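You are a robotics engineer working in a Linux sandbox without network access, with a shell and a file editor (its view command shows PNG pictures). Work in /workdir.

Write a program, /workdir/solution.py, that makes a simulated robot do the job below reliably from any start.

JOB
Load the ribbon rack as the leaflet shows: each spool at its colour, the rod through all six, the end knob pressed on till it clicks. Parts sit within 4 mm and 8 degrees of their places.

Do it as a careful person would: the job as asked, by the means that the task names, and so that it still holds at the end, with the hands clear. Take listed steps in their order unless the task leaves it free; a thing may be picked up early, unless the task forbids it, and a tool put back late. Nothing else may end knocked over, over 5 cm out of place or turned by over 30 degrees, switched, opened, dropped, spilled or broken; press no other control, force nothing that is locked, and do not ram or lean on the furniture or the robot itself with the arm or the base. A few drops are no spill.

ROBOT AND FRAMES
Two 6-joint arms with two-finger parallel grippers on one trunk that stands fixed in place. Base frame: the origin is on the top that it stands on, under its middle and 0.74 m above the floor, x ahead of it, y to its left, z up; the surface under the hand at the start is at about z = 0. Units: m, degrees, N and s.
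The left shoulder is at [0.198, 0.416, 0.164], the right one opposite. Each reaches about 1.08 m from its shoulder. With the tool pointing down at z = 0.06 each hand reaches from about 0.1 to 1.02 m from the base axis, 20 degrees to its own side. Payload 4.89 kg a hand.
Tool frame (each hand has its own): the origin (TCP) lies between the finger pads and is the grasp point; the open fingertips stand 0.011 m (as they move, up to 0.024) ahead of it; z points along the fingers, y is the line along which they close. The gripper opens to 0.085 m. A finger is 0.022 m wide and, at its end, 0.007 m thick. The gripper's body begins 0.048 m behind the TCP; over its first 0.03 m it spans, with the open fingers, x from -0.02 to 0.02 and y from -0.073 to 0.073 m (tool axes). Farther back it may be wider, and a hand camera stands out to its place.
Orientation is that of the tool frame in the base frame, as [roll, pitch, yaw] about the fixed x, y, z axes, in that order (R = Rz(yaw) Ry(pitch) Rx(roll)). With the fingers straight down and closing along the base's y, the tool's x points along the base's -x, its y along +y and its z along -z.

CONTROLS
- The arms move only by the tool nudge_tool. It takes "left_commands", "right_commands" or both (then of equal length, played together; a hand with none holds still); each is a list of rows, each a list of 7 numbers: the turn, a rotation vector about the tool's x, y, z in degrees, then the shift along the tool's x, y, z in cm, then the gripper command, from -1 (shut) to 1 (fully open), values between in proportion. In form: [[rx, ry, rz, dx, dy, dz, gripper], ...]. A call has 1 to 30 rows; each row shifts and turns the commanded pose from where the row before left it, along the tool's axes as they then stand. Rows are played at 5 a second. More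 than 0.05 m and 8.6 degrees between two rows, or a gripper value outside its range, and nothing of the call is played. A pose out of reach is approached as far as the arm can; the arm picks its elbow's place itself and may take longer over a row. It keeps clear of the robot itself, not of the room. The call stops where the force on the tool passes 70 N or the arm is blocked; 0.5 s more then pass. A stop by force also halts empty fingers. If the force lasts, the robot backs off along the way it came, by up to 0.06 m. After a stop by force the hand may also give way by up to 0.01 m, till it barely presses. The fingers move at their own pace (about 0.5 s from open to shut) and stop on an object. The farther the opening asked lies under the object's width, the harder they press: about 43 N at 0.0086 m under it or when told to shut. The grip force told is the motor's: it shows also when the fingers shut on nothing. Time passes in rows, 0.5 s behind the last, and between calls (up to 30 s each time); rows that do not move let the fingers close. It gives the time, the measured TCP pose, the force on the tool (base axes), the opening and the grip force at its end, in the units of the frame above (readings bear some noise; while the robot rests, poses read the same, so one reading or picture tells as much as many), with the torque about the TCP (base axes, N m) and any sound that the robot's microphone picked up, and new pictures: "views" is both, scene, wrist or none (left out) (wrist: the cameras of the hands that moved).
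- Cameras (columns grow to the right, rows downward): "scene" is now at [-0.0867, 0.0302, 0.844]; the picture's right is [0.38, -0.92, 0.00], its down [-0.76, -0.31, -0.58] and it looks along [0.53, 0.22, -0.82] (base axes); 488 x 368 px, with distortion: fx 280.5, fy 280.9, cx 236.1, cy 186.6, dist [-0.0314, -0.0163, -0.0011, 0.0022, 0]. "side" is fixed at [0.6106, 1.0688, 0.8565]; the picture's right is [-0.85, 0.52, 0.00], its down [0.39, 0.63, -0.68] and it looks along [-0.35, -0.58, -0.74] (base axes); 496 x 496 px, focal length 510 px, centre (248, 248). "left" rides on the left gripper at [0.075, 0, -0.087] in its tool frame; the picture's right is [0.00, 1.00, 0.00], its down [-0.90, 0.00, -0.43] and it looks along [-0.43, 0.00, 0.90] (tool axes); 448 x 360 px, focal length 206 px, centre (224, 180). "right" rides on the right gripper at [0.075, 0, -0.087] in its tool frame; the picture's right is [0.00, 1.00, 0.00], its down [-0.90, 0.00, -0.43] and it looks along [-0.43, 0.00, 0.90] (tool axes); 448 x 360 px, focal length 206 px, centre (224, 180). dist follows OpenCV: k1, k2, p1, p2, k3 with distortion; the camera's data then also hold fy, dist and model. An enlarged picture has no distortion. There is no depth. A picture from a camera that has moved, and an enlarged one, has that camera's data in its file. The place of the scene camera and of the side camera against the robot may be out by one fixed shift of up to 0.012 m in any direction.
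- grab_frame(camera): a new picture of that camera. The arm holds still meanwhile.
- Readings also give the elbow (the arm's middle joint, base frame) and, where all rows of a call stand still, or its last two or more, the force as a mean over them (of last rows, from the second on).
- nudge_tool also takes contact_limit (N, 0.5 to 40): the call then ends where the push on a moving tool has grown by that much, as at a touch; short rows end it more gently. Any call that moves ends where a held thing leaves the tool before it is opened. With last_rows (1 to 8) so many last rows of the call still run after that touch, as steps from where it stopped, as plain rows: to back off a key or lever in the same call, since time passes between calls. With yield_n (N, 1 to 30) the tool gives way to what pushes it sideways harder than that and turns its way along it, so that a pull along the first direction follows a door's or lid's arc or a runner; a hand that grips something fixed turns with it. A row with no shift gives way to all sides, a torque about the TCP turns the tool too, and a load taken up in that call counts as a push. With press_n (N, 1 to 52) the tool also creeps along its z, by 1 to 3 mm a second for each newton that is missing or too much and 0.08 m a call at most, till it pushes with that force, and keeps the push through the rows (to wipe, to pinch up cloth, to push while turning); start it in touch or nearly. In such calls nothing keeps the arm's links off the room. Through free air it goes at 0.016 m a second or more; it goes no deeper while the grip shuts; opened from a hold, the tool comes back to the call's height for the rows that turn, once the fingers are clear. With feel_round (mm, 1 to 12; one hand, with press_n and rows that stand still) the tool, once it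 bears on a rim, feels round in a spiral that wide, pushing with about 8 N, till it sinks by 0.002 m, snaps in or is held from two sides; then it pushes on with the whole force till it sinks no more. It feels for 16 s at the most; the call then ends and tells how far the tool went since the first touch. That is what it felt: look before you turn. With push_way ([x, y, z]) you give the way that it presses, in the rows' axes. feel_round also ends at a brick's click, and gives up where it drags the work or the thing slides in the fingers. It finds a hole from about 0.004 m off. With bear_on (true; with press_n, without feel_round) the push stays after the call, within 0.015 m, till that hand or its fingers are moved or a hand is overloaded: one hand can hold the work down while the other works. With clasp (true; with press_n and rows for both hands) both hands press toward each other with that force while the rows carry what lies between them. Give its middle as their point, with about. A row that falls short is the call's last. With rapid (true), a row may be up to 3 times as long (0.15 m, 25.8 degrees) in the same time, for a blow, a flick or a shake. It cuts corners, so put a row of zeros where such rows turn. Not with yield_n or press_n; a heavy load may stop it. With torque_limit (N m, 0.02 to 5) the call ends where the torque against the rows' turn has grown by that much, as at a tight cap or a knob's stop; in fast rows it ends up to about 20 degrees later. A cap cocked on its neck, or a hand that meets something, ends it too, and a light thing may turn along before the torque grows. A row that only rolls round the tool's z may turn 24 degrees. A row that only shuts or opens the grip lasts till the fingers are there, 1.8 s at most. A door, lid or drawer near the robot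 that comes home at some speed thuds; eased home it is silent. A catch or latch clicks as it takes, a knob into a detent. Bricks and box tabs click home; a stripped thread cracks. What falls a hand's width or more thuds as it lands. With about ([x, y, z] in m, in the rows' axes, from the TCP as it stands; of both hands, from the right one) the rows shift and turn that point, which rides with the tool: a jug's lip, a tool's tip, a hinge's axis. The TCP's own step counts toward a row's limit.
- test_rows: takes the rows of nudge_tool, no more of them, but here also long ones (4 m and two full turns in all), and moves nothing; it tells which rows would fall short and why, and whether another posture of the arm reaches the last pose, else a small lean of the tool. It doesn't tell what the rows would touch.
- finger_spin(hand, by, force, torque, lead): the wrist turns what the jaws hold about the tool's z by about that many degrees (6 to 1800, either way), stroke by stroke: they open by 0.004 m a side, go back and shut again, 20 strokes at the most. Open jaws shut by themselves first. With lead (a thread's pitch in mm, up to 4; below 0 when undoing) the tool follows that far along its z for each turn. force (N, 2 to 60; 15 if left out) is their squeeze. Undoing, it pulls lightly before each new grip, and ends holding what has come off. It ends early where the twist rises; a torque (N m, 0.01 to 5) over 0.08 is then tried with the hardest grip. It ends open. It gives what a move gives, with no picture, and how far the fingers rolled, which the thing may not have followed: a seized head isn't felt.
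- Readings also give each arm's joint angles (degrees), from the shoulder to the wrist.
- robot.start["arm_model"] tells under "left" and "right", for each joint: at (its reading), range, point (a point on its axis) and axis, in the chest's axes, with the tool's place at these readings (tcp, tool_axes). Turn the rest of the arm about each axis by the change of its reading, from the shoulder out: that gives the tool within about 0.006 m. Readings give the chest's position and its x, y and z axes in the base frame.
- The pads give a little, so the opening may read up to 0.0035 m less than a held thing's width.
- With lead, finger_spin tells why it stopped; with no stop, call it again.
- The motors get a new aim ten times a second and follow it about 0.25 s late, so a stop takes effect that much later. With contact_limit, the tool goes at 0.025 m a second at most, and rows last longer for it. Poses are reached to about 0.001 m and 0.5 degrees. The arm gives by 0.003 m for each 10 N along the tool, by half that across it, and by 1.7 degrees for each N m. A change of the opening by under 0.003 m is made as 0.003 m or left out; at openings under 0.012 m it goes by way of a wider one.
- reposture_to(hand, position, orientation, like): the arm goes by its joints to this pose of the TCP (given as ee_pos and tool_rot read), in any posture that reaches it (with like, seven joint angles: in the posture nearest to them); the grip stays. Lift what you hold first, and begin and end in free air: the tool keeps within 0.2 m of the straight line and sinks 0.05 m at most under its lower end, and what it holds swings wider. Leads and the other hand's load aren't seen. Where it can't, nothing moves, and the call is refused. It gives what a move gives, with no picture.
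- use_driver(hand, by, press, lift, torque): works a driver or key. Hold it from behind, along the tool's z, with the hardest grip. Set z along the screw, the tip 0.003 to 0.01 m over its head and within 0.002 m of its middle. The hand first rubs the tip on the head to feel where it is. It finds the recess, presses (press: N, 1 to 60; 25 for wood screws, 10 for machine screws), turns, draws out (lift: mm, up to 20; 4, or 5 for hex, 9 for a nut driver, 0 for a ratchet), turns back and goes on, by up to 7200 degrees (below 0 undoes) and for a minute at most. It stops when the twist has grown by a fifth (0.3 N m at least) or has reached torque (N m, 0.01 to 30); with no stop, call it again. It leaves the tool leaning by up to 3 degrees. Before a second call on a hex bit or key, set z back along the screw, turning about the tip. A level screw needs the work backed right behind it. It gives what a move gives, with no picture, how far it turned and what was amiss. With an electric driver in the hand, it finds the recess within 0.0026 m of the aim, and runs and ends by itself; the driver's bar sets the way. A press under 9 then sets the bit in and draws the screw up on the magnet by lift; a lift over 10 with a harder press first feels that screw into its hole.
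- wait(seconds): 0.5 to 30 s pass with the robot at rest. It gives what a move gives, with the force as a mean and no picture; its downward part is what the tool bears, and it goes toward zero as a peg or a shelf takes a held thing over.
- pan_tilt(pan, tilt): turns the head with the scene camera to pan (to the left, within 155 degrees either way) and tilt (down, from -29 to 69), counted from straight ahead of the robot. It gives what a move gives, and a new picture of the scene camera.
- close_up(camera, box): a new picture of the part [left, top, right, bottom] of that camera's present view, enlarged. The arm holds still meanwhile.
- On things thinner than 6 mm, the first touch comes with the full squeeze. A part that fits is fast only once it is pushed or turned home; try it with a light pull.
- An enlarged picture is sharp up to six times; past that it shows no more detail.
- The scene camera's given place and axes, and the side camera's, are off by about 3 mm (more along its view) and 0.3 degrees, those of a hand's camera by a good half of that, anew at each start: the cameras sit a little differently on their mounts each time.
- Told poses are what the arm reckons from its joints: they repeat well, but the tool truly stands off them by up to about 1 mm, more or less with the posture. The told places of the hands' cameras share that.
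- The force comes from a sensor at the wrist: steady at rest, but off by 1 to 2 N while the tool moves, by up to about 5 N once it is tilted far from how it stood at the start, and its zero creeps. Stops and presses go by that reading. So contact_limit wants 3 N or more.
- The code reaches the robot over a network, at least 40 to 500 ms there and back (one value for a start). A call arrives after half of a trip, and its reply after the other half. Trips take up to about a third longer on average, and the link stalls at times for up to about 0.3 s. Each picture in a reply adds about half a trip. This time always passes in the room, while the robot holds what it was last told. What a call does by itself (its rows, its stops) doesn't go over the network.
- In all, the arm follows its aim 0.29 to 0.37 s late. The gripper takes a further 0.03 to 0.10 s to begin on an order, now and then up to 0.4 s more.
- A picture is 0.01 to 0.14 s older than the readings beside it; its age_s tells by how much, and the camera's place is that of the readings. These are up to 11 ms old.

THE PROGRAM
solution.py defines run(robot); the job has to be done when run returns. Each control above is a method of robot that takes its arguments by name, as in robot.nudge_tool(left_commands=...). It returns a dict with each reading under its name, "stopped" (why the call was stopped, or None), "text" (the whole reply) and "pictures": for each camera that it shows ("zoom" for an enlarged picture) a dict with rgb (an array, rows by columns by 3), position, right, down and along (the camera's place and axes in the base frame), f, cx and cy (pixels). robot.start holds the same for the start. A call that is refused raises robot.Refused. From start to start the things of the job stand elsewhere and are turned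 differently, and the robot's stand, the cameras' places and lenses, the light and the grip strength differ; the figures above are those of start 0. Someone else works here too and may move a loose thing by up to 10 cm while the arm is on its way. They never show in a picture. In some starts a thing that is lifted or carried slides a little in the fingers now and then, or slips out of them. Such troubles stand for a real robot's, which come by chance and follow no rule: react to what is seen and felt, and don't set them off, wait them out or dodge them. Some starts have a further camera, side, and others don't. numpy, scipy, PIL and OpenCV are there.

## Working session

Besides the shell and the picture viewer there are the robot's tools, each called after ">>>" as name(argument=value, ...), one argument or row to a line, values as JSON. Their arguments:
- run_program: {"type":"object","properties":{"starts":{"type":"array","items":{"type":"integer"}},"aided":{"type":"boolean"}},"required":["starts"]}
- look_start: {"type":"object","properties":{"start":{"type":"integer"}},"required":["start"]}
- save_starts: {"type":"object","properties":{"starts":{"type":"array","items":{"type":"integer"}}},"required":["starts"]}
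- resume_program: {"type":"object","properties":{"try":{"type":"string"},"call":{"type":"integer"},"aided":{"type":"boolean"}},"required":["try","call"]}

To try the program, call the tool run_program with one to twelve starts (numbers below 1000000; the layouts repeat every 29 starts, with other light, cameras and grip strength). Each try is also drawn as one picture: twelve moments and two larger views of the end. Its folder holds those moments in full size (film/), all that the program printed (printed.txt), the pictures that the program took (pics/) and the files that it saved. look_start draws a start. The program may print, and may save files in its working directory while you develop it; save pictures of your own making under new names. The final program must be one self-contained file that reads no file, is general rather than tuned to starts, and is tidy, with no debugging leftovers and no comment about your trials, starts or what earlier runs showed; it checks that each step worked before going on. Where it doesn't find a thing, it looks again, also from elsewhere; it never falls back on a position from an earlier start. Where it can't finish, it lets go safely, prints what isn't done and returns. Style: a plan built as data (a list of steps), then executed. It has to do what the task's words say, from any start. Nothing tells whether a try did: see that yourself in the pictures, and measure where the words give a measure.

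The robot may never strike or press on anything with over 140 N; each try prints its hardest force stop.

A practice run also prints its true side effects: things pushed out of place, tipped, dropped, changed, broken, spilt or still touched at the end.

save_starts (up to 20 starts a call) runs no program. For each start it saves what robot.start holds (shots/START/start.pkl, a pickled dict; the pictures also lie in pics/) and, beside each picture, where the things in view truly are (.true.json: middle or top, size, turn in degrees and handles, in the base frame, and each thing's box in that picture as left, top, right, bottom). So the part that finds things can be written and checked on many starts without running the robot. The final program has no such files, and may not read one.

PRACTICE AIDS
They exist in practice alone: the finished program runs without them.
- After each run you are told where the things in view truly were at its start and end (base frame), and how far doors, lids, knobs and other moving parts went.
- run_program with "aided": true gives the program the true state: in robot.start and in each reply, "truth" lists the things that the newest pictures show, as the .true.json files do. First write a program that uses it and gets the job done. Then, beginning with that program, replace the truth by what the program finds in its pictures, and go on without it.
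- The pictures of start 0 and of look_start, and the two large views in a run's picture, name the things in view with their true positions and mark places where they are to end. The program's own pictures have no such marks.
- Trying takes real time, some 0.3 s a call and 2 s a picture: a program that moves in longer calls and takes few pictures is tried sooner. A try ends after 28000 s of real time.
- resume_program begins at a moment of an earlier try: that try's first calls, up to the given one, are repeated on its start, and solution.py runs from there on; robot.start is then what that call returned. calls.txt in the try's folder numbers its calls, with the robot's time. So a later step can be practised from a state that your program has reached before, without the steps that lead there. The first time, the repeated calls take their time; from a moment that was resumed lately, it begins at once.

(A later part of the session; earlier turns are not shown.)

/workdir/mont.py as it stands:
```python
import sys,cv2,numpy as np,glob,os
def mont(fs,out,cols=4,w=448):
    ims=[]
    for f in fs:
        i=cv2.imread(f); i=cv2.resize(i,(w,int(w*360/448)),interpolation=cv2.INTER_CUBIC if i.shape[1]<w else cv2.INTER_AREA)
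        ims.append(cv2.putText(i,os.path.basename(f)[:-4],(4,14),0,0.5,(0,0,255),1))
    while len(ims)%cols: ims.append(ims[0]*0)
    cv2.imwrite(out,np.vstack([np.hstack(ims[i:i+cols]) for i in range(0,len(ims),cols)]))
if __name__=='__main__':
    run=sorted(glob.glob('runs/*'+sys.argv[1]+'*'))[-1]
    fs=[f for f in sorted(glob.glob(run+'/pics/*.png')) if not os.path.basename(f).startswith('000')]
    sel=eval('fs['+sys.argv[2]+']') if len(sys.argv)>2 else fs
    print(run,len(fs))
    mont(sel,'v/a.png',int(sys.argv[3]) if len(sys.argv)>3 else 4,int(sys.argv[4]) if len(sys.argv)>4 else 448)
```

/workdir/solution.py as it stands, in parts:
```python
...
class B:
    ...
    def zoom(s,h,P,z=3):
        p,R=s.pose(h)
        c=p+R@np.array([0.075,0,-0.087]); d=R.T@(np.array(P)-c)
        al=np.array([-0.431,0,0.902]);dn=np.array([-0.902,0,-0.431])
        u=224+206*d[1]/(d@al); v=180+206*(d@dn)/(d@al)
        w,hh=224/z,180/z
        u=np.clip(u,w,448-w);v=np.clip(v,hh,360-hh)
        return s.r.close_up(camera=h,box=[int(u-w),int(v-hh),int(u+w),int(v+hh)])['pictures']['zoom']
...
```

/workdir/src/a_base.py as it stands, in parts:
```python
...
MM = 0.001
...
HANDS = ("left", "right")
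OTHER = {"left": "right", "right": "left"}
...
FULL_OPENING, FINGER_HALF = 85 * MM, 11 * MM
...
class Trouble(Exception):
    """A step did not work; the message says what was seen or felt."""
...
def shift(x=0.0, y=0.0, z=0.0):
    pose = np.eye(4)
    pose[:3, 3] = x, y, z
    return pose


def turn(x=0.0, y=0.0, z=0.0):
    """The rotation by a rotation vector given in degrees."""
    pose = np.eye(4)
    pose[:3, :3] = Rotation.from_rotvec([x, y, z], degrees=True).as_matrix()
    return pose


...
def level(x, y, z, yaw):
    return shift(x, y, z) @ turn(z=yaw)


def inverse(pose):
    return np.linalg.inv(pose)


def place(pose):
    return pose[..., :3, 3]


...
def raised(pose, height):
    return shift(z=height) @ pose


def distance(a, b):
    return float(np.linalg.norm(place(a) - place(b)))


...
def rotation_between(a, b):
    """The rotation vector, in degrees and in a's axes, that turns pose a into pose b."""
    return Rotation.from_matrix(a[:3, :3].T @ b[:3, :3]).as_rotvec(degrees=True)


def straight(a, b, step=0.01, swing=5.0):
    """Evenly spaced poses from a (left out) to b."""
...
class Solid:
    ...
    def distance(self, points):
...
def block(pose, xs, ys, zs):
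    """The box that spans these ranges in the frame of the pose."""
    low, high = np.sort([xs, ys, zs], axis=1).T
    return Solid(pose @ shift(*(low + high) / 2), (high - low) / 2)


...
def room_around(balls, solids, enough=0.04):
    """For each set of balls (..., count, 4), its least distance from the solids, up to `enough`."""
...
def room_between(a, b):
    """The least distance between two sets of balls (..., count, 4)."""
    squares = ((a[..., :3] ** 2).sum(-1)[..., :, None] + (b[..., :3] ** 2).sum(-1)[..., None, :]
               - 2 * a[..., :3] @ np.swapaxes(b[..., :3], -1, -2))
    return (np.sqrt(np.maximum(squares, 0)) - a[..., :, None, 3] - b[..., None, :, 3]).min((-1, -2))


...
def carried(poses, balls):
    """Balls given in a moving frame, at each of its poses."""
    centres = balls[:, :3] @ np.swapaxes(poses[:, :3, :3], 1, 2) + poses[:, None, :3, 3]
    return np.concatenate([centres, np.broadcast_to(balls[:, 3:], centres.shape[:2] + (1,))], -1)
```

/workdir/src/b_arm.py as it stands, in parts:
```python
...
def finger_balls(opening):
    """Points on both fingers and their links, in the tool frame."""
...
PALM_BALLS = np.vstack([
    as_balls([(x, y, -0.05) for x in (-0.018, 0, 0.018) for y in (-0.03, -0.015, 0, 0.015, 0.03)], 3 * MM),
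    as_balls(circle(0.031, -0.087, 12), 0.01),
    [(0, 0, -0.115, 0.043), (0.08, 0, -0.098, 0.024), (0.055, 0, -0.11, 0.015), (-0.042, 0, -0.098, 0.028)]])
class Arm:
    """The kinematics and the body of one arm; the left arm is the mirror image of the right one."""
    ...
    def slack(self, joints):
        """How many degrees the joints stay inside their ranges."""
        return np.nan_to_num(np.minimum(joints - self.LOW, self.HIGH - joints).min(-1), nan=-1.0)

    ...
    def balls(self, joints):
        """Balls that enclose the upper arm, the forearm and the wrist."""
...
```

```bash
cd /workdir/src; cat > c_body.py <<'E'


class Body:
    """Both arms as the robot reports them: what they have room for, and their moves."""

    ROW_STEP, ROW_SWING, ROW_JOINT = 0.04, 8.0, 10.0
    TRAVEL_ROOM = 0.012

    def __init__(self, robot):
        self.robot = robot
        self.reading = robot.start
        self.arms = {hand: Arm(hand, robot.start) for hand in HANDS}
        self.aim = {hand: self.pose(hand) for hand in HANDS}
        self.asked = {hand: FULL_OPENING for hand in HANDS}
        self.load = {hand: None for hand in HANDS}
        self.heard_click = False

    # What the robot tells.

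    def pose(self, hand):
        pose = shift(*self.reading[hand + "_ee_pos"])
        pose[:3, :3] = Rotation.from_euler("xyz", self.reading[hand + "_tool_rot"], degrees=True).as_matrix()
        return pose

    def opening(self, hand):
        return self.reading[hand + "_grip_width"]

    def force(self, hand):
        return np.array(self.reading[hand + "_ft_force"])

    def call(self, control, **arguments):
        try:
            reply = getattr(self.robot, control)(**arguments)
        except self.robot.Refused as refusal:
            raise Trouble(f"{control} was refused: {refusal}") from None
        if "left_ee_pos" in reply:
            self.reading = reply
        return reply

    # Room.

    def outline(self, hand, poses, opening=FULL_OPENING):
        """The balls of the whole arm and hand at each pose."""
        links = self.arms[hand].balls(self.arms[hand].joints(poses))
        return np.concatenate([*links, carried(poses, np.vstack([PALM_BALLS, finger_balls(opening)]))], 1)

    def standing(self, hand):
        """The balls of the arm and its load as they stand now."""
        poses = self.aim[hand][None]
        parts = [self.outline(hand, poses, self.opening(hand))[0], self.arms[hand].column]
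        if self.load[hand] is not None:
            parts.append(carried(poses, self.load[hand])[0])
        return np.vstack(parts)

    def room(self, hand, poses, solids, opening=FULL_OPENING, load=None, others=None):
        """The least clearance of arm, hand and load at each pose; negative where it cannot be taken.

        `others` are the balls of the other arm; left out, only its fixed column counts.
        """
        arm, poses = self.arms[hand], np.reshape(poses, (-1, 4, 4))
        joints = arm.joints(poses)
        reached = np.flatnonzero(arm.slack(joints) > 0)
        room = np.full(len(poses), -1.0)
        others = self.arms[OTHER[hand]].column if others is None else others
        tool = np.vstack([PALM_BALLS, finger_balls(opening)] + ([] if load is None else [load]))
        for chunk in np.array_split(reached, math.ceil(len(reached) / 150)) if len(reached) else ():
            upper, fore, wrist = arm.balls(joints[chunk])
            held = carried(poses[chunk], tool)
            end = np.concatenate([wrist, held], 1)
            moving = np.concatenate([upper, fore, end], 1)
            room[chunk] = np.min([room_around(moving, solids), room_between(moving, others),
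                                  room_between(end, arm.column), room_between(end, upper),
                                  room_between(held, fore)], 0)
        return room

    def strain(self, hand, poses):
        """A cost that grows as the arm nears a joint's end or has to reach far."""
        arm = self.arms[hand]
        joints = arm.joints(poses)
        cost = np.exp(-arm.slack(joints) / 8) + np.exp((40 - joints[..., 2]) / 25) * 0.5
        return np.nan_to_num(cost, nan=9.0)

    # Routes through free air.

    def route(self, hand, goal, solids, others=None):
        """Legs of closely spaced poses that lead to the goal with room to spare, or None."""
        arm, start = self.arms[hand], self.aim[hand]

        def room(poses):
            return self.room(hand, poses, solids, self.opening(hand), self.load[hand], others)

        def swing(a, b):
            first, last = arm.joints(a), arm.joints(b)
            count = math.ceil(np.nan_to_num(np.abs(last - first).max()) / 1.5) + 2
            return arm.poses(np.linspace(first, last, count)[1:])

        def glide(a, b):
            poses = swing(a, b)
            poses[:, :3, 3] = np.linspace(place(a), place(b), len(poses) + 1)[1:]
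            return poses

        def at_height(pose, z):
            return raised(pose, z - pose[2, 3])

        def ways():
            yield from ([way(start, goal)] for way in (glide, swing))
            tops = max(start[2, 3], goal[2, 3]) + np.array([0, 0.03, 0.07, 0.15, 0.3])
            for top, way in itertools.product(tops, (glide, swing)):
                a, b = at_height(start, top), at_height(goal, top)
                yield [straight(start, a), way(a, b), straight(b, goal)]
            random = np.random.default_rng(0)
            for spread in np.linspace(8, 45, 150):
                a, b = (raised(pose, random.uniform(0, 0.15)) for pose in (start, goal))
                via = arm.poses((arm.joints(a) + arm.joints(b)) / 2 + random.normal(0, spread, 6))
                if np.isfinite(via).all() and room(via)[0] > self.TRAVEL_ROOM:
                    yield [straight(start, a), swing(a, via), swing(via, b), straight(b, goal)]

        here, there = room([start, goal])
        if there <= 0:
            return None
        needed = min(self.TRAVEL_ROOM, here, there) - MM
        for legs in ways():
            poses = np.concatenate([start[None], *legs])
            smooth = np.abs(np.diff(arm.joints(poses), axis=0)).max() < self.ROW_JOINT
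            if smooth and room(poses[::4]).min() > needed and room(poses).min() > needed:
                return legs
        return None

    def follow(self, hand, legs):
        """Play a route, with a short rest at each corner."""
        arm, waypoints = self.arms[hand], []
        last = self.aim[hand]
        for leg in legs:
            if len(leg) == 1 and distance(last, leg[0]) < 0.1 * MM and np.allclose(last, leg[0], atol=1e-3):
                continue
            for pose, following in zip(leg, leg[1:]):
                if (distance(last, following) > self.ROW_STEP
                        or np.linalg.norm(rotation_between(last, following)) > self.ROW_SWING
                        or np.abs(arm.joints(following) - arm.joints(last)).max() > self.ROW_JOINT):
                    waypoints.append(pose)
                    last = pose
            last = leg[-1]
            waypoints += [last, last]
        if waypoints:
            self.expect_free(hand, self.play({hand: waypoints[:-1]}))

    # Moves.

    def play(self, waypoints, **options):
        """Send each hand through its waypoints, one a row. Returns why the robot stopped, or None."""
        count = max(len(poses) for poses in waypoints.values())
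        for first in range(0, count, 30):
            rows = {}
            for hand, poses in waypoints.items():
                rows[hand + "_commands"] = [self._row(hand, poses[min(i, len(poses) - 1)])
                                            for i in range(first, min(count, first + 30))]
            try:
                stopped = self.call("nudge_tool", **rows, **options)["stopped"]
            except Trouble:
                self.aim.update({hand: self.pose(hand) for hand in waypoints})
                raise
            if stopped:
                self.aim.update({hand: self.pose(hand) for hand in waypoints})
                return stopped
        return None

    def _row(self, hand, pose):
        last, self.aim[hand] = self.aim[hand], pose
        step = last[:3, :3].T @ (place(pose) - place(last))
        return [float(v) for v in (*rotation_between(last, pose), *step * 100, 2 * self.asked[hand] / FULL_OPENING - 1)]

    def expect_free(self, hand, stopped):
        """Raise unless the hand has come to its aim unhindered."""
        if stopped:
            raise Trouble(f"the {hand} hand was stopped on its way: {stopped}")
        pose = self.pose(hand)
        if distance(pose, self.aim[hand]) > 5 * MM or np.linalg.norm(rotation_between(pose, self.aim[hand])) > 2.5:
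            self.aim[hand] = pose
            raise Trouble(f"the {hand} hand fell short of its aim")

    def slide(self, hand, goal, step=0.025):
        """A straight move through free air."""
        self.expect_free(hand, self.play({hand: straight(self.aim[hand], goal, step, self.ROW_SWING)}))

    def feel(self, hand, goal, limit, step=5 * MM):
        """A slow straight move that ends at a touch. Returns whether it touched."""
        return bool(self.play({hand: straight(self.aim[hand], goal, step)}, contact_limit=limit))

    def set_opening(self, hand, opening):
        """Open or shut the fingers and return the opening that they reach."""
        if opening != self.asked[hand]:
            self.asked[hand] = opening
            self.play({hand: [self.aim[hand]]})
        return self.opening(hand)
E
cd ..; cat > exp.py <<'E'
def down(x,y,z,yaw=0,lean=0): return level(x,y,z,yaw)@turn(y=180+lean)
def run(robot):
    b=Body(robot)
    sol=[block(np.eye(4),(0.2,2),(-2,2),(-1,0.2))]
    b.play({h:straight(b.aim[h],raised(b.aim[h],0.4-b.aim[h][2,3]),0.04) for h in HANDS})
    def go(h,T):
        legs=b.route(h,T,sol,b.standing(OTHER[h]))
        if legs is None: print('no route',h,place(T)); return
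        b.follow(h,legs)
    def shoot(h):
        for box in ([0,10,240,203],[208,10,448,203]): robot.close_up(camera=h,box=box)
    go('right',down(0.38,-0.5,0.4)); shoot('right')
    go('left',down(0.38,0.15,0.4)); shoot('left')
    go('left',down(0.38,0.5,0.4)); shoot('left')
    go('right',down(0.38,-0.15,0.4)); shoot('right')
    print(b.reading['text'])
    h='right'
    def err(T): return np.round((place(b.pose(h))-place(T))*1000,1),np.round(rotation_between(T,b.pose(h)),2)
    T=b.aim[h]
    for i in range(3):
        T=shift(0,0.03,0)@T; b.slide(h,T); print('move',*err(T))
        b.call('wait',seconds=1); print('  wait',*err(T))
        b.play({h:[b.aim[h]]}); print('  zero',*err(T))
        for k in range(3):
            b.play({h:[T@inverse(b.pose(h))@b.aim[h]]}); print('  trim',*err(T))
E
cat src/a_base.py src/b_arm.py src/c_body.py exp.py > solution.py
```

```text
(no output)
```

>>> run_program(
  starts=[0,1,3],
)

```text
start 0: the program ran to its end; ended at 34 s after 28 calls; force stops 0; side effects: none; picture: runs/008_start0/film.png
truly, at the start (base frame, m): ribbon rack middle [0.338, 0.327, 0.04], turned -107.0 degrees; red ribbon spool middle [0.203, 0.082, 0.02], turned -100.0 degrees; orange ribbon spool middle [0.399, 0.531, 0.022], turned 61.0 degrees; yellow ribbon spool middle [0.197, 0.18, 0.019], turned 55.0 degrees; green ribbon spool middle [0.319, 0.666, 0.022], turned 77.0 degrees; blue ribbon spool middle [0.4, 0.697, 0.022], turned 5.0 degrees; purple ribbon spool middle [0.256, 0.584, 0.022], turned 95.0 degrees; spool rod middle [0.458, 0.138, 0.03], turned 180.0 degrees; rod end knob middle [0.487, 0.533, 0.02], turned 115.0 degrees; storage label middle [0.267, 0.825, 0.075], turned -90.0 degrees;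 label feeder middle [0.293, 0.825, 0.038], turned -90.0 degrees; washing soda box middle [0.317, 0.965, 0.018], turned 3.0 degrees; liner box middle [0.317, 1.05, 0.02], turned -2.0 degrees; rod rest middle [0.457, 0.14, 0.02], turned -90.0 degrees; polishing cloth middle [0.285, -0.185, 0.019], its own corners [[0.326, -0.287, 0.002], [0.292, -0.167, 0.001], [0.291, -0.086, 0.001], [0.172, -0.256, 0.001]], 35% lying open; carton leaflet middle [0.516, 1.14, 0.133], turned -90.0 degrees
truly, at the end (base frame, m): ribbon rack middle [0.338, 0.327, 0.04], turned -107.0 degrees; red ribbon spool middle [0.203, 0.082, 0.02], turned -100.0 degrees; orange ribbon spool middle [0.399, 0.531, 0.022], turned 61.0 degrees; yellow ribbon spool middle [0.197, 0.18, 0.019], turned 55.0 degrees; green ribbon spool middle [0.319, 0.666, 0.022], turned 77.0 degrees; blue ribbon spool middle [0.4, 0.697, 0.022], turned 5.0 degrees; purple ribbon spool middle [0.256, 0.584, 0.022], turned 95.0 degrees; spool rod middle [0.458, 0.138, 0.03], turned 180.0 degrees; rod end knob middle [0.487, 0.533, 0.02], turned 115.0 degrees; storage label middle [0.267, 0.825, 0.075], turned -90.0 degrees; label feeder middle [0.293, 0.825, 0.038], turned -90.0 degrees; washing soda box middle [0.317, 0.965, 0.018], turned 3.0 degrees; polishing cloth middle [0.285, -0.185, 0.019], its own corners [[0.326, -0.287, 0.002], [0.292, -0.167, 0.001], [0.291, -0.086, 0.001], [0.172, -0.256, 0.001]], 35% lying open; liner box middle [0.317, 1.05, 0.02], turned -2.0 degrees; rod rest middle [0.457, 0.14, 0.02], turned -90.0 degrees
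no route right [ 0.38 -0.5   0.4 ]
no route left [0.38 0.15 0.4 ]
no route left [0.38 0.5  0.4 ]
clock: 7.4
left_ee_pos: [0.2077, 0.9177, 0.3998]
left_tool_rot: [180.0, 0.0, -180.0]
left_ft_force: [0.2, 0.0, -0.4]
left_wrist_torque: [-0.01, 0.04, -0.03]
left_grip_width: 0.085
left_grasp_force: 0.1
left_joint angles: [-88.5, 1.8, 0.0, 80.4, 82.2, 90.0, -88.4]
left_elbow: [0.0671, 0.433, 0.589]
right_ee_pos: [0.3796, -0.1501, 0.3998]
right_tool_rot: [179.8, 0.0, -179.9]
right_ft_force: [0.0, 0.1, 0.3]
right_wrist_torque: [-0.02, 0.0, -0.01]
right_grip_width: 0.085
right_grasp_force: 0.0
right_joint angles: [21.3, -12.4, 0.0, 93.2, 80.9, 89.8, 21.3]
right_elbow: [-0.027, -0.4471, 0.5792]
right joints allow a turn about the tool's z of: [150.0, -190.0]
chest position: [-0.0001, 0.0, 0.1639]
chest axes: [[1.0, -0.0001, 0.0], [0.0001, 1.0, 0.0], [0.0, 0.0, 1.0]]
head pan, tilt: [22.4, 54.8]
move [-0.2  0.  -0.1] [ 0.1  0.  -0. ]
  wait [-0.2 -0.3 -0.1] [-0.   0.  -0.1]
  zero [-0.3 -0.3  0. ] [-0.   0.  -0.1]
  trim [0.5 0.3 0.2] [-0.   0.  -0.1]
  trim [-0.5 -0.3  0.1] [-0.   0.  -0.1]
  trim [0.6 0.2 0. ] [0.  0.  0.4]
move [0.  0.1 0.3] [-0.   0.  -0.1]
  wait [-0.2 -0.1 -0.7] [-0.   0.  -0.1]
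  zero [-0.2 -0.1 -0.7] [-0.   0.  -0.1]
  trim [-0.3  0.   0.4] [-0.   0.  -0.1]
  trim [0.8 0.4 0.2] [-0.   0.   0.4]
  trim [0.  0.  0.5] [ 0.   0.  -0.1]
move [-0.5  0.1 -0.4] [ 0.1 -0.  -0.1]
  wait [-0.4 -0.1 -0.3] [ 0.   0.  -0.1]
  zero [-0.4 -0.1 -0.3] [ 0.   0.  -0.1]
  trim [0.5 0.1 0.1] [ 0.   0.  -0.1]
  trim [-0.5 -0.1 -0.2] [0.  0.  0.4]
  trim [ 0.8  0.1 -0.2] [ 0.   0.  -0.1]

start 1: the program ran to its end; ended at 25 s after 29 calls; force stops 0; side effects: none; picture: runs/008_start1/film.png
truly, at the start (base frame, m): ribbon rack middle [0.311, -0.166, 0.04], turned -14.0 degrees; red ribbon spool middle [0.188, -0.589, 0.018], turned -24.0 degrees; orange ribbon spool middle [0.371, -0.031, 0.022], turned -89.0 degrees; yellow ribbon spool middle [0.198, -0.483, 0.021], turned 0.0 degrees; green ribbon spool middle [0.212, 0.09, 0.022], turned -73.0 degrees; blue ribbon spool middle [0.383, 0.052, 0.022], turned -117.0 degrees; purple ribbon spool middle [0.204, -0.034, 0.022], turned -121.0 degrees; spool rod middle [0.451, -0.453, 0.03], turned -179.0 degrees; rod end knob middle [0.463, -0.003, 0.02], turned -45.0 degrees; ribbon rack leaflet middle [0.622, -0.249, 0.142], turned -89.0 degrees; grey work board middle [0.463, -0.25, 0.005], turned -89.0 degrees; rod rest middle [0.45, -0.45, 0.02], turned -89.0 degrees; label feeder middle [0.293, 0.225, 0.038], turned -90.0 degrees; storage label middle [0.267, 0.225, 0.075], turned -90.0 degrees
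truly, at the end (base frame, m): ribbon rack middle [0.311, -0.166, 0.04], turned -14.0 degrees; red ribbon spool middle [0.188, -0.589, 0.018], turned -24.0 degrees; orange ribbon spool middle [0.371, -0.031, 0.022], turned -89.0 degrees; yellow ribbon spool middle [0.198, -0.483, 0.021], turned 0.0 degrees; green ribbon spool middle [0.212, 0.09, 0.022], turned -73.0 degrees; blue ribbon spool middle [0.383, 0.052, 0.022], turned -117.0 degrees; purple ribbon spool middle [0.204, -0.034, 0.022], turned -121.0 degrees; spool rod middle [0.451, -0.453, 0.03], turned -179.0 degrees; rod end knob middle [0.463, -0.003, 0.02], turned -45.0 degrees; storage label middle [0.267, 0.225, 0.075], turned -90.0 degrees; label feeder middle [0.293, 0.225, 0.038], turned -90.0 degrees; ribbon rack leaflet middle [0.622, -0.249, 0.142], turned -89.0 degrees; washing soda box middle [0.317, 0.365, 0.018], turned 3.0 degrees; grey work board middle [0.463, -0.25, 0.005], turned -89.0 degrees
no route right [ 0.38 -0.5   0.4 ]
no route left [0.38 0.5  0.4 ]
clock: 6.8
left_ee_pos: [0.3799, 0.1501, 0.3999]
left_tool_rot: [180.0, 0.0, -180.0]
left_ft_force: [-0.3, -0.2, -0.8]
left_wrist_torque: [0.05, -0.06, -0.01]
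left_grip_width: 0.0852
left_grasp_force: 0.1
left_joint angles: [21.5, -12.2, 0.0, 93.0, 80.7, 90.0, 21.6]
left_elbow: [-0.026, 0.4471, 0.5791]
right_ee_pos: [0.3798, -0.15, 0.3988]
right_tool_rot: [180.0, 0.2, -179.9]
right_ft_force: [0.4, 0.1, -0.3]
right_wrist_torque: [0.0, 0.05, 0.0]
right_grip_width: 0.0852
right_grasp_force: 0.1
right_joint angles: [21.6, -12.4, 0.0, 93.4, 81.1, 90.1, 21.5]
right_elbow: [-0.0271, -0.447, 0.5791]
right joints allow a turn about the tool's z of: [150.0, -190.0]
chest position: [0.0001, 0.0, 0.1638]
chest axes: [[1.0, 0.0, 0.0], [0.0, 1.0, 0.0], [0.0, 0.0, 1.0]]
head pan, tilt: [-26.5, 62.6]
move [ 0.2  0.  -1.1] [ 0.1 -0.2 -0.1]
  wait [ 0.1 -0.3 -1. ] [-0.  -0.2 -0.1]
  zero [ 0.2 -0.4 -1. ] [-0.  -0.2 -0.1]
  trim [-0.7 -0.1  0.2] [-0.  -0.2 -0.1]
  trim [0.8 0.6 0.1] [0.2 0.5 0.4]
  trim [ 0.1 -0.4  0. ] [-0.  -0.2 -0.1]
move [-0.3  0.7  0.2] [-0.  -0.2 -0.1]
  wait [-0.2  0.3  0. ] [-0.1 -0.2 -0.1]
  zero [-0.2  0.3  0. ] [-0.1 -0.2 -0.1]
  trim [-0.2  0.3  0. ] [-0.1 -0.2 -0.1]
  trim [ 0.8 -0.1 -0.4] [0.2 0.6 0.4]
  trim [-0.3  0.2 -0.3] [-0.1 -0.2 -0.1]
move [-0.2  0.  -1. ] [-0.  -0.1 -0.1]
  wait [ 0.   0.7 -0.9] [-0.1 -0.1 -0.1]
  zero [ 0.   0.7 -0.9] [-0.1 -0.1 -0.1]
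  trim [ 0.5 -0.7  0.2] [-0.1 -0.1 -0.1]
  trim [-0.4 -0.2  0.3] [0.4 0.1 0.4]
  trim [0.  0.8 0. ] [-0.1 -0.1 -0.1]

start 3: the program ran to its end; ended at 28 s after 28 calls; force stops 0; side effects: none; picture: runs/008_start3/film.png
truly, at the start (base frame, m): ribbon rack middle [0.326, 0.366, 0.04], turned -19.0 degrees; red ribbon spool middle [0.22, 0.036, 0.022], turned 105.0 degrees; orange ribbon spool middle [0.398, 0.535, 0.022], turned -147.0 degrees; yellow ribbon spool middle [0.275, 0.231, 0.022], turned 107.0 degrees; green ribbon spool middle [0.203, 0.639, 0.02], turned -148.0 degrees; blue ribbon spool middle [0.411, 0.688, 0.022], turned 73.0 degrees; purple ribbon spool middle [0.294, 0.546, 0.022], turned 171.0 degrees; spool rod middle [0.458, 0.138, 0.03], turned 180.0 degrees; rod end knob middle [0.437, 0.614, 0.02], turned -21.0 degrees; storage label middle [0.267, 0.825, 0.075], turned -90.0 degrees; label feeder middle [0.293, 0.825, 0.038], turned -90.0 degrees; washing soda box middle [0.317, 0.965, 0.018], turned 3.0 degrees; rod rest middle [0.457, 0.14, 0.02], turned -90.0 degrees; liner box middle [0.317, 1.05, 0.02], turned -2.0 degrees; carton leaflet middle [0.516, 1.14, 0.133], turned -90.0 degrees; polishing cloth middle [0.285, -0.185, 0.019], its own corners [[0.326, -0.287, 0.002], [0.292, -0.167, 0.001], [0.291, -0.086, 0.001], [0.172, -0.256, 0.001]], 35% lying open
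truly, at the end (base frame, m): ribbon rack middle [0.326, 0.366, 0.04], turned -19.0 degrees; red ribbon spool middle [0.22, 0.036, 0.022], turned 105.0 degrees; orange ribbon spool middle [0.398, 0.535, 0.022], turned -147.0 degrees; yellow ribbon spool middle [0.275, 0.231, 0.022], turned 107.0 degrees; green ribbon spool middle [0.203, 0.639, 0.02], turned -148.0 degrees; blue ribbon spool middle [0.411, 0.688, 0.022], turned 73.0 degrees; purple ribbon spool middle [0.294, 0.546, 0.022], turned 171.0 degrees; spool rod middle [0.458, 0.138, 0.03], turned 180.0 degrees; rod end knob middle [0.437, 0.614, 0.02], turned -21.0 degrees; storage label middle [0.267, 0.825, 0.075], turned -90.0 degrees; label feeder middle [0.293, 0.825, 0.038], turned -90.0 degrees; washing soda box middle [0.317, 0.965, 0.018], turned 3.0 degrees; polishing cloth middle [0.285, -0.185, 0.019], its own corners [[0.326, -0.287, 0.002], [0.292, -0.167, 0.001], [0.291, -0.086, 0.001], [0.172, -0.256, 0.001]], 35% lying open; liner box middle [0.317, 1.05, 0.02], turned -2.0 degrees; carton leaflet middle [0.516, 1.14, 0.133], turned -90.0 degrees; rod rest middle [0.457, 0.14, 0.02], turned -90.0 degrees
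no route right [ 0.38 -0.5   0.4 ]
no route left [0.38 0.15 0.4 ]
no route left [0.38 0.5  0.4 ]
clock: 5.0
left_ee_pos: [0.3509, 0.8925, 0.4004]
left_tool_rot: [-180.0, 0.0, 180.0]
left_ft_force: [0.1, -0.4, -0.6]
left_wrist_torque: [0.06, 0.02, 0.01]
left_grip_width: 0.0851
left_grasp_force: 0.1
left_joint angles: [-72.4, 6.8, 0.0, 74.9, 81.7, 90.0, -72.4]
left_elbow: [0.0819, 0.4659, 0.586]
right_ee_pos: [0.3803, -0.15, 0.3997]
right_tool_rot: [179.9, 0.0, -179.9]
right_ft_force: [-0.2, 0.0, 0.6]
right_wrist_torque: [-0.01, -0.02, 0.01]
right_grip_width: 0.0851
right_grasp_force: 0.0
right_joint angles: [21.4, -12.3, 0.0, 93.1, 80.9, 89.9, 21.3]
right_elbow: [-0.0272, -0.447, 0.5792]
right joints allow a turn about the tool's z of: [150.0, -190.0]
chest position: [-0.0001, 0.0001, 0.1642]
chest axes: [[1.0, -0.0001, 0.0], [0.0001, 1.0, 0.0], [0.0, 0.0, 1.0]]
head pan, tilt: [20.3, 52.6]
move [-0.1 -0.1  0. ] [-0.   0.  -0.1]
  wait [-0.1 -0.3  0. ] [-0.1  0.  -0.1]
  zero [-0.1 -0.3  0. ] [-0.1  0.  -0.1]
  trim [-0.1 -0.3  0. ] [-0.   0.  -0.1]
  trim [ 1.   0.3 -0.2] [-0.1  0.  -0.1]
  trim [ 0.1 -0.2 -0.2] [-0.1 -0.   0.4]
move [0.2 0.2 0.2] [ 0.   0.  -0.2]
  wait [0.3 0.  0.1] [ 0.   0.  -0.1]
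  zero [0.3 0.  0.1] [ 0.   0.  -0.1]
  trim [0.3 0.  0.1] [ 0.   0.  -0.1]
  trim [-0.7 -0.3  0. ] [-0.1 -0.   0.4]
  trim [0.3 0.  0.1] [-0.1  0.  -0.2]
move [ 0.5 -0.1 -0.3] [-0.   0.  -0.2]
  wait [ 0.5 -0.1 -0.2] [-0.1  0.  -0.2]
  zero [ 0.5 -0.1 -0.2] [-0.1  0.  -0.2]
  trim [-0.5 -0.3  0.5] [-0.1 -0.   0.4]
  trim [ 0.6 -0.1 -0.9] [ 0.   0.  -0.2]
  trim [ 0.5 -0.1  0.4] [-0.1  0.  -0.1]
```

```bash
cd /workdir; cat > exp.py <<'E'
def down(x,y,z,yaw=0,lean=0): return level(x,y,z,yaw)@turn(y=180+lean)
def run(robot):
    b=Body(robot)
    sol=[block(np.eye(4),(0.32,2),(-2,2),(-1,0.29)),block(np.eye(4),(-2,2),(-2,2),(-1,0.08))]
    b.play({h:straight(b.aim[h],raised(b.aim[h],0.4-b.aim[h][2,3]),0.04) for h in HANDS})
    def go(h,T):
        legs=b.route(h,T,sol,b.standing(OTHER[h]))
        if legs is None: print('no route',h,place(T)); return
        b.follow(h,legs)
    def shoot(h):
        for box in ([0,10,240,203],[208,10,448,203]): robot.close_up(camera=h,box=box)
    go('right',down(0.38,-0.5,0.4)); shoot('right')
    go('left',down(0.38,0.15,0.4)); shoot('left')
    go('left',down(0.38,0.5,0.4)); shoot('left')
    go('right',down(0.38,-0.15,0.4)); shoot('right')
E
cat src/a_base.py src/b_arm.py src/c_body.py exp.py > solution.py
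```

```text
(no output)
```

>>> run_program(
  starts=[0,1,3,7,11,18,22,25],
)

```text
start 0: the program ran to its end; ended at 24 s after 13 calls; force stops 0; side effects: none; picture: runs/009_start0/film.png
truly, at the start (base frame, m): ribbon rack middle [0.338, 0.327, 0.04], turned -107.0 degrees; red ribbon spool middle [0.203, 0.082, 0.02], turned -100.0 degrees; orange ribbon spool middle [0.399, 0.531, 0.022], turned 61.0 degrees; yellow ribbon spool middle [0.197, 0.18, 0.019], turned 55.0 degrees; green ribbon spool middle [0.319, 0.666, 0.022], turned 77.0 degrees; blue ribbon spool middle [0.4, 0.697, 0.022], turned 5.0 degrees; purple ribbon spool middle [0.256, 0.584, 0.022], turned 95.0 degrees; spool rod middle [0.458, 0.138, 0.03], turned 180.0 degrees; rod end knob middle [0.487, 0.533, 0.02], turned 115.0 degrees; storage label middle [0.267, 0.825, 0.075], turned -90.0 degrees; label feeder middle [0.293, 0.825, 0.038], turned -90.0 degrees; washing soda box middle [0.317, 0.965, 0.018], turned 3.0 degrees; liner box middle [0.317, 1.05, 0.02], turned -2.0 degrees; rod rest middle [0.457, 0.14, 0.02], turned -90.0 degrees; polishing cloth middle [0.285, -0.185, 0.019], its own corners [[0.326, -0.287, 0.002], [0.292, -0.167, 0.001], [0.291, -0.086, 0.001], [0.172, -0.256, 0.001]], 35% lying open; carton leaflet middle [0.516, 1.14, 0.133], turned -90.0 degrees
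truly, at the end (base frame, m): ribbon rack middle [0.338, 0.327, 0.04], turned -107.0 degrees; red ribbon spool middle [0.203, 0.082, 0.02], turned -100.0 degrees; orange ribbon spool middle [0.399, 0.531, 0.022], turned 61.0 degrees; yellow ribbon spool middle [0.197, 0.18, 0.019], turned 55.0 degrees; green ribbon spool middle [0.319, 0.666, 0.022], turned 77.0 degrees; blue ribbon spool middle [0.4, 0.697, 0.022], turned 5.0 degrees; purple ribbon spool middle [0.256, 0.584, 0.022], turned 95.0 degrees; spool rod middle [0.458, 0.138, 0.03], turned 180.0 degrees; rod end knob middle [0.487, 0.533, 0.02], turned 115.0 degrees; polishing cloth middle [0.285, -0.185, 0.019], its own corners [[0.326, -0.287, 0.002], [0.292, -0.167, 0.001], [0.291, -0.086, 0.001], [0.172, -0.256, 0.001]], 35% lying open; ribbon rack leaflet middle [0.631, 0.34, 0.142], turned -90.0 degrees; grey work board middle [0.472, 0.34, 0.005], turned -90.0 degrees

start 1: the program ran to its end; ended at 12 s after 13 calls; force stops 0; side effects: none; picture: runs/009_start1/film.png
truly, at the start (base frame, m): ribbon rack middle [0.311, -0.166, 0.04], turned -14.0 degrees; red ribbon spool middle [0.188, -0.589, 0.018], turned -24.0 degrees; orange ribbon spool middle [0.371, -0.031, 0.022], turned -89.0 degrees; yellow ribbon spool middle [0.198, -0.483, 0.021], turned 0.0 degrees; green ribbon spool middle [0.212, 0.09, 0.022], turned -73.0 degrees; blue ribbon spool middle [0.383, 0.052, 0.022], turned -117.0 degrees; purple ribbon spool middle [0.204, -0.034, 0.022], turned -121.0 degrees; spool rod middle [0.451, -0.453, 0.03], turned -179.0 degrees; rod end knob middle [0.463, -0.003, 0.02], turned -45.0 degrees; ribbon rack leaflet middle [0.622, -0.249, 0.142],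 turned -89.0 degrees; grey work board middle [0.463, -0.25, 0.005], turned -89.0 degrees; rod rest middle [0.45, -0.45, 0.02], turned -89.0 degrees; label feeder middle [0.293, 0.225, 0.038], turned -90.0 degrees; storage label middle [0.267, 0.225, 0.075], turned -90.0 degrees
truly, at the end (base frame, m): ribbon rack middle [0.311, -0.166, 0.04], turned -14.0 degrees; red ribbon spool middle [0.188, -0.589, 0.018], turned -24.0 degrees; orange ribbon spool middle [0.371, -0.031, 0.022], turned -89.0 degrees; yellow ribbon spool middle [0.198, -0.483, 0.021], turned 0.0 degrees; green ribbon spool middle [0.212, 0.09, 0.022], turned -73.0 degrees; blue ribbon spool middle [0.383, 0.052, 0.022], turned -117.0 degrees; purple ribbon spool middle [0.204, -0.034, 0.022], turned -121.0 degrees; spool rod middle [0.451, -0.453, 0.03], turned -179.0 degrees; rod end knob middle [0.463, -0.003, 0.02], turned -45.0 degrees; carton leaflet middle [0.515, 0.54, 0.133], turned -90.0 degrees; liner box middle [0.317, 0.45, 0.02], turned -2.0 degrees; ribbon rack leaflet middle [0.622, -0.249, 0.142], turned -89.0 degrees; washing soda box middle [0.317, 0.365, 0.018], turned 3.0 degrees; grey work board middle [0.463, -0.25, 0.005], turned -89.0 degrees; storage label middle [0.267, 0.225, 0.075], turned -90.0 degrees

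start 3: the program ran to its end; ended at 20 s after 13 calls; force stops 0; side effects: none; picture: runs/009_start3/film.png
truly, at the start (base frame, m): ribbon rack middle [0.326, 0.366, 0.04], turned -19.0 degrees; red ribbon spool middle [0.22, 0.036, 0.022], turned 105.0 degrees; orange ribbon spool middle [0.398, 0.535, 0.022], turned -147.0 degrees; yellow ribbon spool middle [0.275, 0.231, 0.022], turned 107.0 degrees; green ribbon spool middle [0.203, 0.639, 0.02], turned -148.0 degrees; blue ribbon spool middle [0.411, 0.688, 0.022], turned 73.0 degrees; purple ribbon spool middle [0.294, 0.546, 0.022], turned 171.0 degrees; spool rod middle [0.458, 0.138, 0.03], turned 180.0 degrees; rod end knob middle [0.437, 0.614, 0.02], turned -21.0 degrees; storage label middle [0.267, 0.825, 0.075], turned -90.0 degrees; label feeder middle [0.293, 0.825, 0.038], turned -90.0 degrees; washing soda box middle [0.317, 0.965, 0.018], turned 3.0 degrees; rod rest middle [0.457, 0.14, 0.02], turned -90.0 degrees; liner box middle [0.317, 1.05, 0.02], turned -2.0 degrees; carton leaflet middle [0.516, 1.14, 0.133], turned -90.0 degrees; polishing cloth middle [0.285, -0.185, 0.019], its own corners [[0.326, -0.287, 0.002], [0.292, -0.167, 0.001], [0.291, -0.086, 0.001], [0.172, -0.256, 0.001]], 35% lying open
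truly, at the end (base frame, m): ribbon rack middle [0.326, 0.366, 0.04], turned -19.0 degrees; red ribbon spool middle [0.22, 0.036, 0.022], turned 105.0 degrees; orange ribbon spool middle [0.398, 0.535, 0.022], turned -147.0 degrees; yellow ribbon spool middle [0.275, 0.231, 0.022], turned 107.0 degrees; green ribbon spool middle [0.203, 0.639, 0.02], turned -148.0 degrees; blue ribbon spool middle [0.411, 0.688, 0.022], turned 73.0 degrees; purple ribbon spool middle [0.294, 0.546, 0.022], turned 171.0 degrees; spool rod middle [0.458, 0.138, 0.03], turned 180.0 degrees; rod end knob middle [0.437, 0.614, 0.02], turned -21.0 degrees; polishing cloth middle [0.285, -0.185, 0.019], its own corners [[0.326, -0.287, 0.002], [0.292, -0.167, 0.001], [0.291, -0.086, 0.001], [0.172, -0.256, 0.001]], 35% lying open; ribbon rack leaflet middle [0.631, 0.34, 0.142], turned -90.0 degrees; grey work board middle [0.472, 0.34, 0.005], turned -90.0 degrees

start 7: the program ran to its end; ended at 19 s after 13 calls; force stops 0; side effects: none; picture: runs/009_start7/film.png
truly, at the start (base frame, m): ribbon rack middle [0.322, -0.177, 0.04], turned -178.0 degrees; red ribbon spool middle [0.282, -0.535, 0.022], turned 109.0 degrees; orange ribbon spool middle [0.338, -0.026, 0.022], turned 25.0 degrees; yellow ribbon spool middle [0.162, -0.489, 0.022], turned -156.0 degrees; green ribbon spool middle [0.146, 0.059, 0.019], turned 138.0 degrees; blue ribbon spool middle [0.329, 0.115, 0.022], turned 22.0 degrees; purple ribbon spool middle [0.195, -0.04, 0.022], turned -122.0 degrees; spool rod middle [0.406, -0.428, 0.03], turned -180.0 degrees; rod end knob middle [0.411, 0.028, 0.02], turned 14.0 degrees; ribbon rack leaflet middle [0.578, -0.225, 0.142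], turned -90.0 degrees; grey work board middle [0.42, -0.226, 0.005], turned -90.0 degrees; rod rest middle [0.406, -0.426, 0.02], turned -90.0 degrees
truly, at the end (base frame, m): ribbon rack middle [0.322, -0.177, 0.04], turned -178.0 degrees; red ribbon spool middle [0.282, -0.535, 0.022], turned 109.0 degrees; orange ribbon spool middle [0.338, -0.026, 0.022], turned 25.0 degrees; yellow ribbon spool middle [0.162, -0.489, 0.022], turned -156.0 degrees; green ribbon spool middle [0.146, 0.059, 0.019], turned 138.0 degrees; blue ribbon spool middle [0.329, 0.115, 0.022], turned 22.0 degrees; purple ribbon spool middle [0.195, -0.04, 0.022], turned -122.0 degrees; spool rod middle [0.406, -0.428, 0.03], turned -180.0 degrees; rod end knob middle [0.411, 0.028, 0.02], turned 14.0 degrees; carton leaflet middle [0.466, 0.59, 0.133], turned -90.0 degrees; ribbon rack leaflet middle [0.578, -0.225, 0.142], turned -90.0 degrees; grey work board middle [0.42, -0.226, 0.005], turned -90.0 degrees; washing soda box middle [0.267, 0.415, 0.018], turned 3.0 degrees; storage label middle [0.217, 0.275, 0.075], turned -90.0 degrees; label feeder middle [0.243, 0.275, 0.038], turned -90.0 degrees

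start 11: the program ran to its end; ended at 18 s after 13 calls; force stops 0; side effects: none; picture: runs/009_start11/film.png
truly, at the start (base frame, m): ribbon rack middle [0.388, 0.373, 0.04], turned 28.0 degrees; red ribbon spool middle [0.202, -0.004, 0.02], turned -28.0 degrees; orange ribbon spool middle [0.363, 0.538, 0.022], turned 140.0 degrees; yellow ribbon spool middle [0.231, 0.119, 0.022], turned 33.0 degrees; green ribbon spool middle [0.292, 0.66, 0.022], turned -90.0 degrees; blue ribbon spool middle [0.409, 0.698, 0.022], turned 20.0 degrees; purple ribbon spool middle [0.206, 0.633, 0.021], turned -94.0 degrees; spool rod middle [0.458, 0.138, 0.03], turned 180.0 degrees; rod end knob middle [0.449, 0.5, 0.02], turned -122.0 degrees; storage label middle [0.267, 0.825, 0.075], turned -90.0 degrees; rod rest middle [0.457, 0.14, 0.02], turned -90.0 degrees; label feeder middle [0.293, 0.825, 0.038], turned -90.0 degrees; washing soda box middle [0.317, 0.965, 0.018], turned 3.0 degrees; liner box middle [0.317, 1.05, 0.02], turned -2.0 degrees; ribbon rack leaflet middle [0.631, 0.34, 0.142], turned -90.0 degrees; polishing cloth middle [0.285, -0.185, 0.019], its own corners [[0.326, -0.287, 0.002], [0.292, -0.167, 0.001], [0.291, -0.086, 0.001], [0.172, -0.256, 0.001]], 35% lying open
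truly, at the end (base frame, m): ribbon rack middle [0.388, 0.373, 0.04], turned 28.0 degrees; red ribbon spool middle [0.202, -0.004, 0.02], turned -28.0 degrees; orange ribbon spool middle [0.363, 0.538, 0.022], turned 140.0 degrees; yellow ribbon spool middle [0.231, 0.119, 0.022], turned 33.0 degrees; green ribbon spool middle [0.292, 0.66, 0.022], turned -90.0 degrees; blue ribbon spool middle [0.409, 0.698, 0.022], turned 20.0 degrees; purple ribbon spool middle [0.206, 0.633, 0.021], turned -94.0 degrees; spool rod middle [0.458, 0.138, 0.03], turned 180.0 degrees; rod end knob middle [0.449, 0.5, 0.02], turned -122.0 degrees; polishing cloth middle [0.285, -0.185, 0.019], its own corners [[0.326, -0.287, 0.002], [0.292, -0.167, 0.001], [0.291, -0.086, 0.001], [0.172, -0.256, 0.001]], 35% lying open; ribbon rack leaflet middle [0.631, 0.34, 0.142], turned -90.0 degrees; grey work board middle [0.472, 0.34, 0.005], turned -90.0 degrees

start 18: the program ran to its end; ended at 21 s after 13 calls; force stops 0; side effects: none; picture: runs/009_start18/film.png
truly, at the start (base frame, m): ribbon rack middle [0.276, 0.374, 0.04], turned 2.0 degrees; red ribbon spool middle [0.208, 0.017, 0.022], turned -111.0 degrees; orange ribbon spool middle [0.372, 0.472, 0.022], turned 85.0 degrees; yellow ribbon spool middle [0.21, 0.222, 0.022], turned -48.0 degrees; green ribbon spool middle [0.217, 0.653, 0.022], turned -87.0 degrees; blue ribbon spool middle [0.33, 0.68, 0.022], turned -51.0 degrees; purple ribbon spool middle [0.226, 0.471, 0.022], turned 104.0 degrees; spool rod middle [0.407, 0.139, 0.03], turned -177.0 degrees; rod end knob middle [0.383, 0.598, 0.02], turned 12.0 degrees; storage label middle [0.267, 0.825, 0.075], turned -90.0 degrees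; label feeder middle [0.293, 0.825, 0.038], turned -90.0 degrees; washing soda box middle [0.317, 0.965, 0.018], turned 3.0 degrees; rod rest middle [0.406, 0.141, 0.02], turned -87.0 degrees; liner box middle [0.317, 1.05, 0.02], turned -2.0 degrees; polishing cloth middle [0.285, -0.185, 0.019], its own corners [[0.326, -0.287, 0.002], [0.292, -0.167, 0.001], [0.291, -0.086, 0.001], [0.172, -0.256, 0.001]], 35% lying open; ribbon rack leaflet middle [0.57, 0.349, 0.142], turned -87.0 degrees
truly, at the end (base frame, m): ribbon rack middle [0.276, 0.374, 0.04], turned 2.0 degrees; red ribbon spool middle [0.208, 0.017, 0.022], turned -111.0 degrees; orange ribbon spool middle [0.372, 0.472, 0.022], turned 85.0 degrees; yellow ribbon spool middle [0.21, 0.222, 0.022], turned -48.0 degrees; green ribbon spool middle [0.217, 0.653, 0.022], turned -87.0 degrees; blue ribbon spool middle [0.33, 0.68, 0.022], turned -51.0 degrees; purple ribbon spool middle [0.226, 0.471, 0.022], turned 104.0 degrees; spool rod middle [0.407, 0.139, 0.03], turned -177.0 degrees; rod end knob middle [0.383, 0.598, 0.02], turned 12.0 degrees; ribbon rack leaflet middle [0.57, 0.349, 0.142], turned -87.0 degrees; polishing cloth middle [0.285, -0.185, 0.019], its own corners [[0.326, -0.287, 0.002], [0.292, -0.167, 0.001], [0.291, -0.086, 0.001], [0.172, -0.256, 0.001]], 35% lying open; grey work board middle [0.412, 0.342, 0.005], turned -87.0 degrees

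start 22: the program ran to its end; ended at 19 s after 13 calls; force stops 0; side effects: none; picture: runs/009_start22/film.png
truly, at the start (base frame, m): ribbon rack middle [0.348, 0.397, 0.04], turned -85.0 degrees; red ribbon spool middle [0.292, -0.005, 0.022], turned -33.0 degrees; orange ribbon spool middle [0.382, 0.56, 0.022], turned -90.0 degrees; yellow ribbon spool middle [0.322, 0.168, 0.022], turned 166.0 degrees; green ribbon spool middle [0.202, 0.669, 0.02], turned 104.0 degrees; blue ribbon spool middle [0.402, 0.74, 0.02], turned -72.0 degrees; purple ribbon spool middle [0.249, 0.578, 0.022], turned 66.0 degrees; spool rod middle [0.458, 0.138, 0.03], turned -180.0 degrees; rod end knob middle [0.489, 0.518, 0.02], turned -23.0 degrees; storage label middle [0.267, 0.825, 0.075], turned -90.0 degrees; label feeder middle [0.293, 0.825, 0.038], turned -90.0 degrees; washing soda box middle [0.317, 0.965, 0.018], turned 3.0 degrees; liner box middle [0.317, 1.05, 0.02], turned -2.0 degrees; rod rest middle [0.457, 0.14, 0.02], turned -90.0 degrees; polishing cloth middle [0.285, -0.185, 0.019], its own corners [[0.327, -0.287, 0.002], [0.292, -0.167, 0.001], [0.291, -0.086, 0.001], [0.172, -0.256, 0.001]], 35% lying open; carton leaflet middle [0.515, 1.14, 0.133], turned -90.0 degrees
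truly, at the end (base frame, m): ribbon rack middle [0.348, 0.397, 0.04], turned -85.0 degrees; red ribbon spool middle [0.292, -0.005, 0.022], turned -33.0 degrees; orange ribbon spool middle [0.382, 0.56, 0.022], turned -90.0 degrees; yellow ribbon spool middle [0.322, 0.168, 0.022], turned 166.0 degrees; green ribbon spool middle [0.202, 0.669, 0.02], turned 104.0 degrees; blue ribbon spool middle [0.402, 0.74, 0.02], turned -72.0 degrees; purple ribbon spool middle [0.249, 0.578, 0.022], turned 66.0 degrees; spool rod middle [0.458, 0.138, 0.03], turned -180.0 degrees; rod end knob middle [0.489, 0.518, 0.02], turned -23.0 degrees; polishing cloth middle [0.285, -0.185, 0.019], its own corners [[0.327, -0.287, 0.002], [0.292, -0.167, 0.001], [0.291, -0.086, 0.001], [0.172, -0.256, 0.001]], 35% lying open; ribbon rack leaflet middle [0.631, 0.34, 0.142], turned -90.0 degrees; grey work board middle [0.472, 0.34, 0.005], turned -90.0 degrees

start 25: the program ran to its end; ended at 14 s after 13 calls; force stops 0; side effects: none; picture: runs/009_start25/film.png
truly, at the start (base frame, m): ribbon rack middle [0.362, -0.173, 0.04], turned -170.0 degrees; red ribbon spool middle [0.221, -0.577, 0.022], turned -118.0 degrees; orange ribbon spool middle [0.349, -0.051, 0.022], turned 16.0 degrees; yellow ribbon spool middle [0.202, -0.482, 0.022], turned -44.0 degrees; green ribbon spool middle [0.311, 0.073, 0.022], turned 119.0 degrees; blue ribbon spool middle [0.419, 0.137, 0.02], turned -47.0 degrees; purple ribbon spool middle [0.196, 0.035, 0.019], turned 163.0 degrees; spool rod middle [0.447, -0.467, 0.03], turned 179.0 degrees; rod end knob middle [0.445, 0.016, 0.02], turned -110.0 degrees; polishing cloth middle [0.285, -0.785, 0.019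], its own corners [[0.326, -0.887, 0.002], [0.292, -0.767, 0.001], [0.291, -0.686, 0.001], [0.172, -0.856, 0.001]], 35% lying open; storage label middle [0.267, 0.225, 0.075], turned -90.0 degrees; label feeder middle [0.293, 0.225, 0.038], turned -90.0 degrees; washing soda box middle [0.317, 0.365, 0.018], turned 3.0 degrees; polishing kit leaflet middle [0.496, -1.12, 0.133], turned -90.0 degrees; carton leaflet middle [0.516, 0.54, 0.133], turned -90.0 degrees; detailing brush middle [0.334, -1.105, 0.009], turned 175.0 degrees
truly, at the end (base frame, m): ribbon rack middle [0.362, -0.173, 0.04], turned -170.0 degrees; red ribbon spool middle [0.221, -0.577, 0.022], turned -118.0 degrees; orange ribbon spool middle [0.349, -0.051, 0.022], turned 16.0 degrees; yellow ribbon spool middle [0.202, -0.482, 0.022], turned -44.0 degrees; green ribbon spool middle [0.311, 0.073, 0.022], turned 119.0 degrees; blue ribbon spool middle [0.419, 0.137, 0.02], turned -47.0 degrees; purple ribbon spool middle [0.196, 0.035, 0.019], turned 163.0 degrees; spool rod middle [0.447, -0.467, 0.03], turned 179.0 degrees; rod end knob middle [0.445, 0.016, 0.02], turned -110.0 degrees; carton leaflet middle [0.516, 0.54, 0.133], turned -90.0 degrees; liner box middle [0.317, 0.45, 0.02], turned -2.0 degrees; ribbon rack leaflet middle [0.623, -0.267, 0.142], turned -91.0 degrees; washing soda box middle [0.317, 0.365, 0.018], turned 3.0 degrees; grey work board middle [0.464, -0.265, 0.005], turned -91.0 degrees; storage label middle [0.267, 0.225, 0.075], turned -90.0 degrees
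```

```bash
cd /workdir
python3 -c "
from mont import *
fs=[]
for s in (0,7,18,22,25):
    g=[f for f in sorted(glob.glob(f'runs/009_start{s}/pics/*zoom.png'))]
    fs+= g[2:6] if s in(0,18,22) else g[:2]+g[6:8]
mont(fs,'v/a.png',4,400)"
```

```text
(no output)
```

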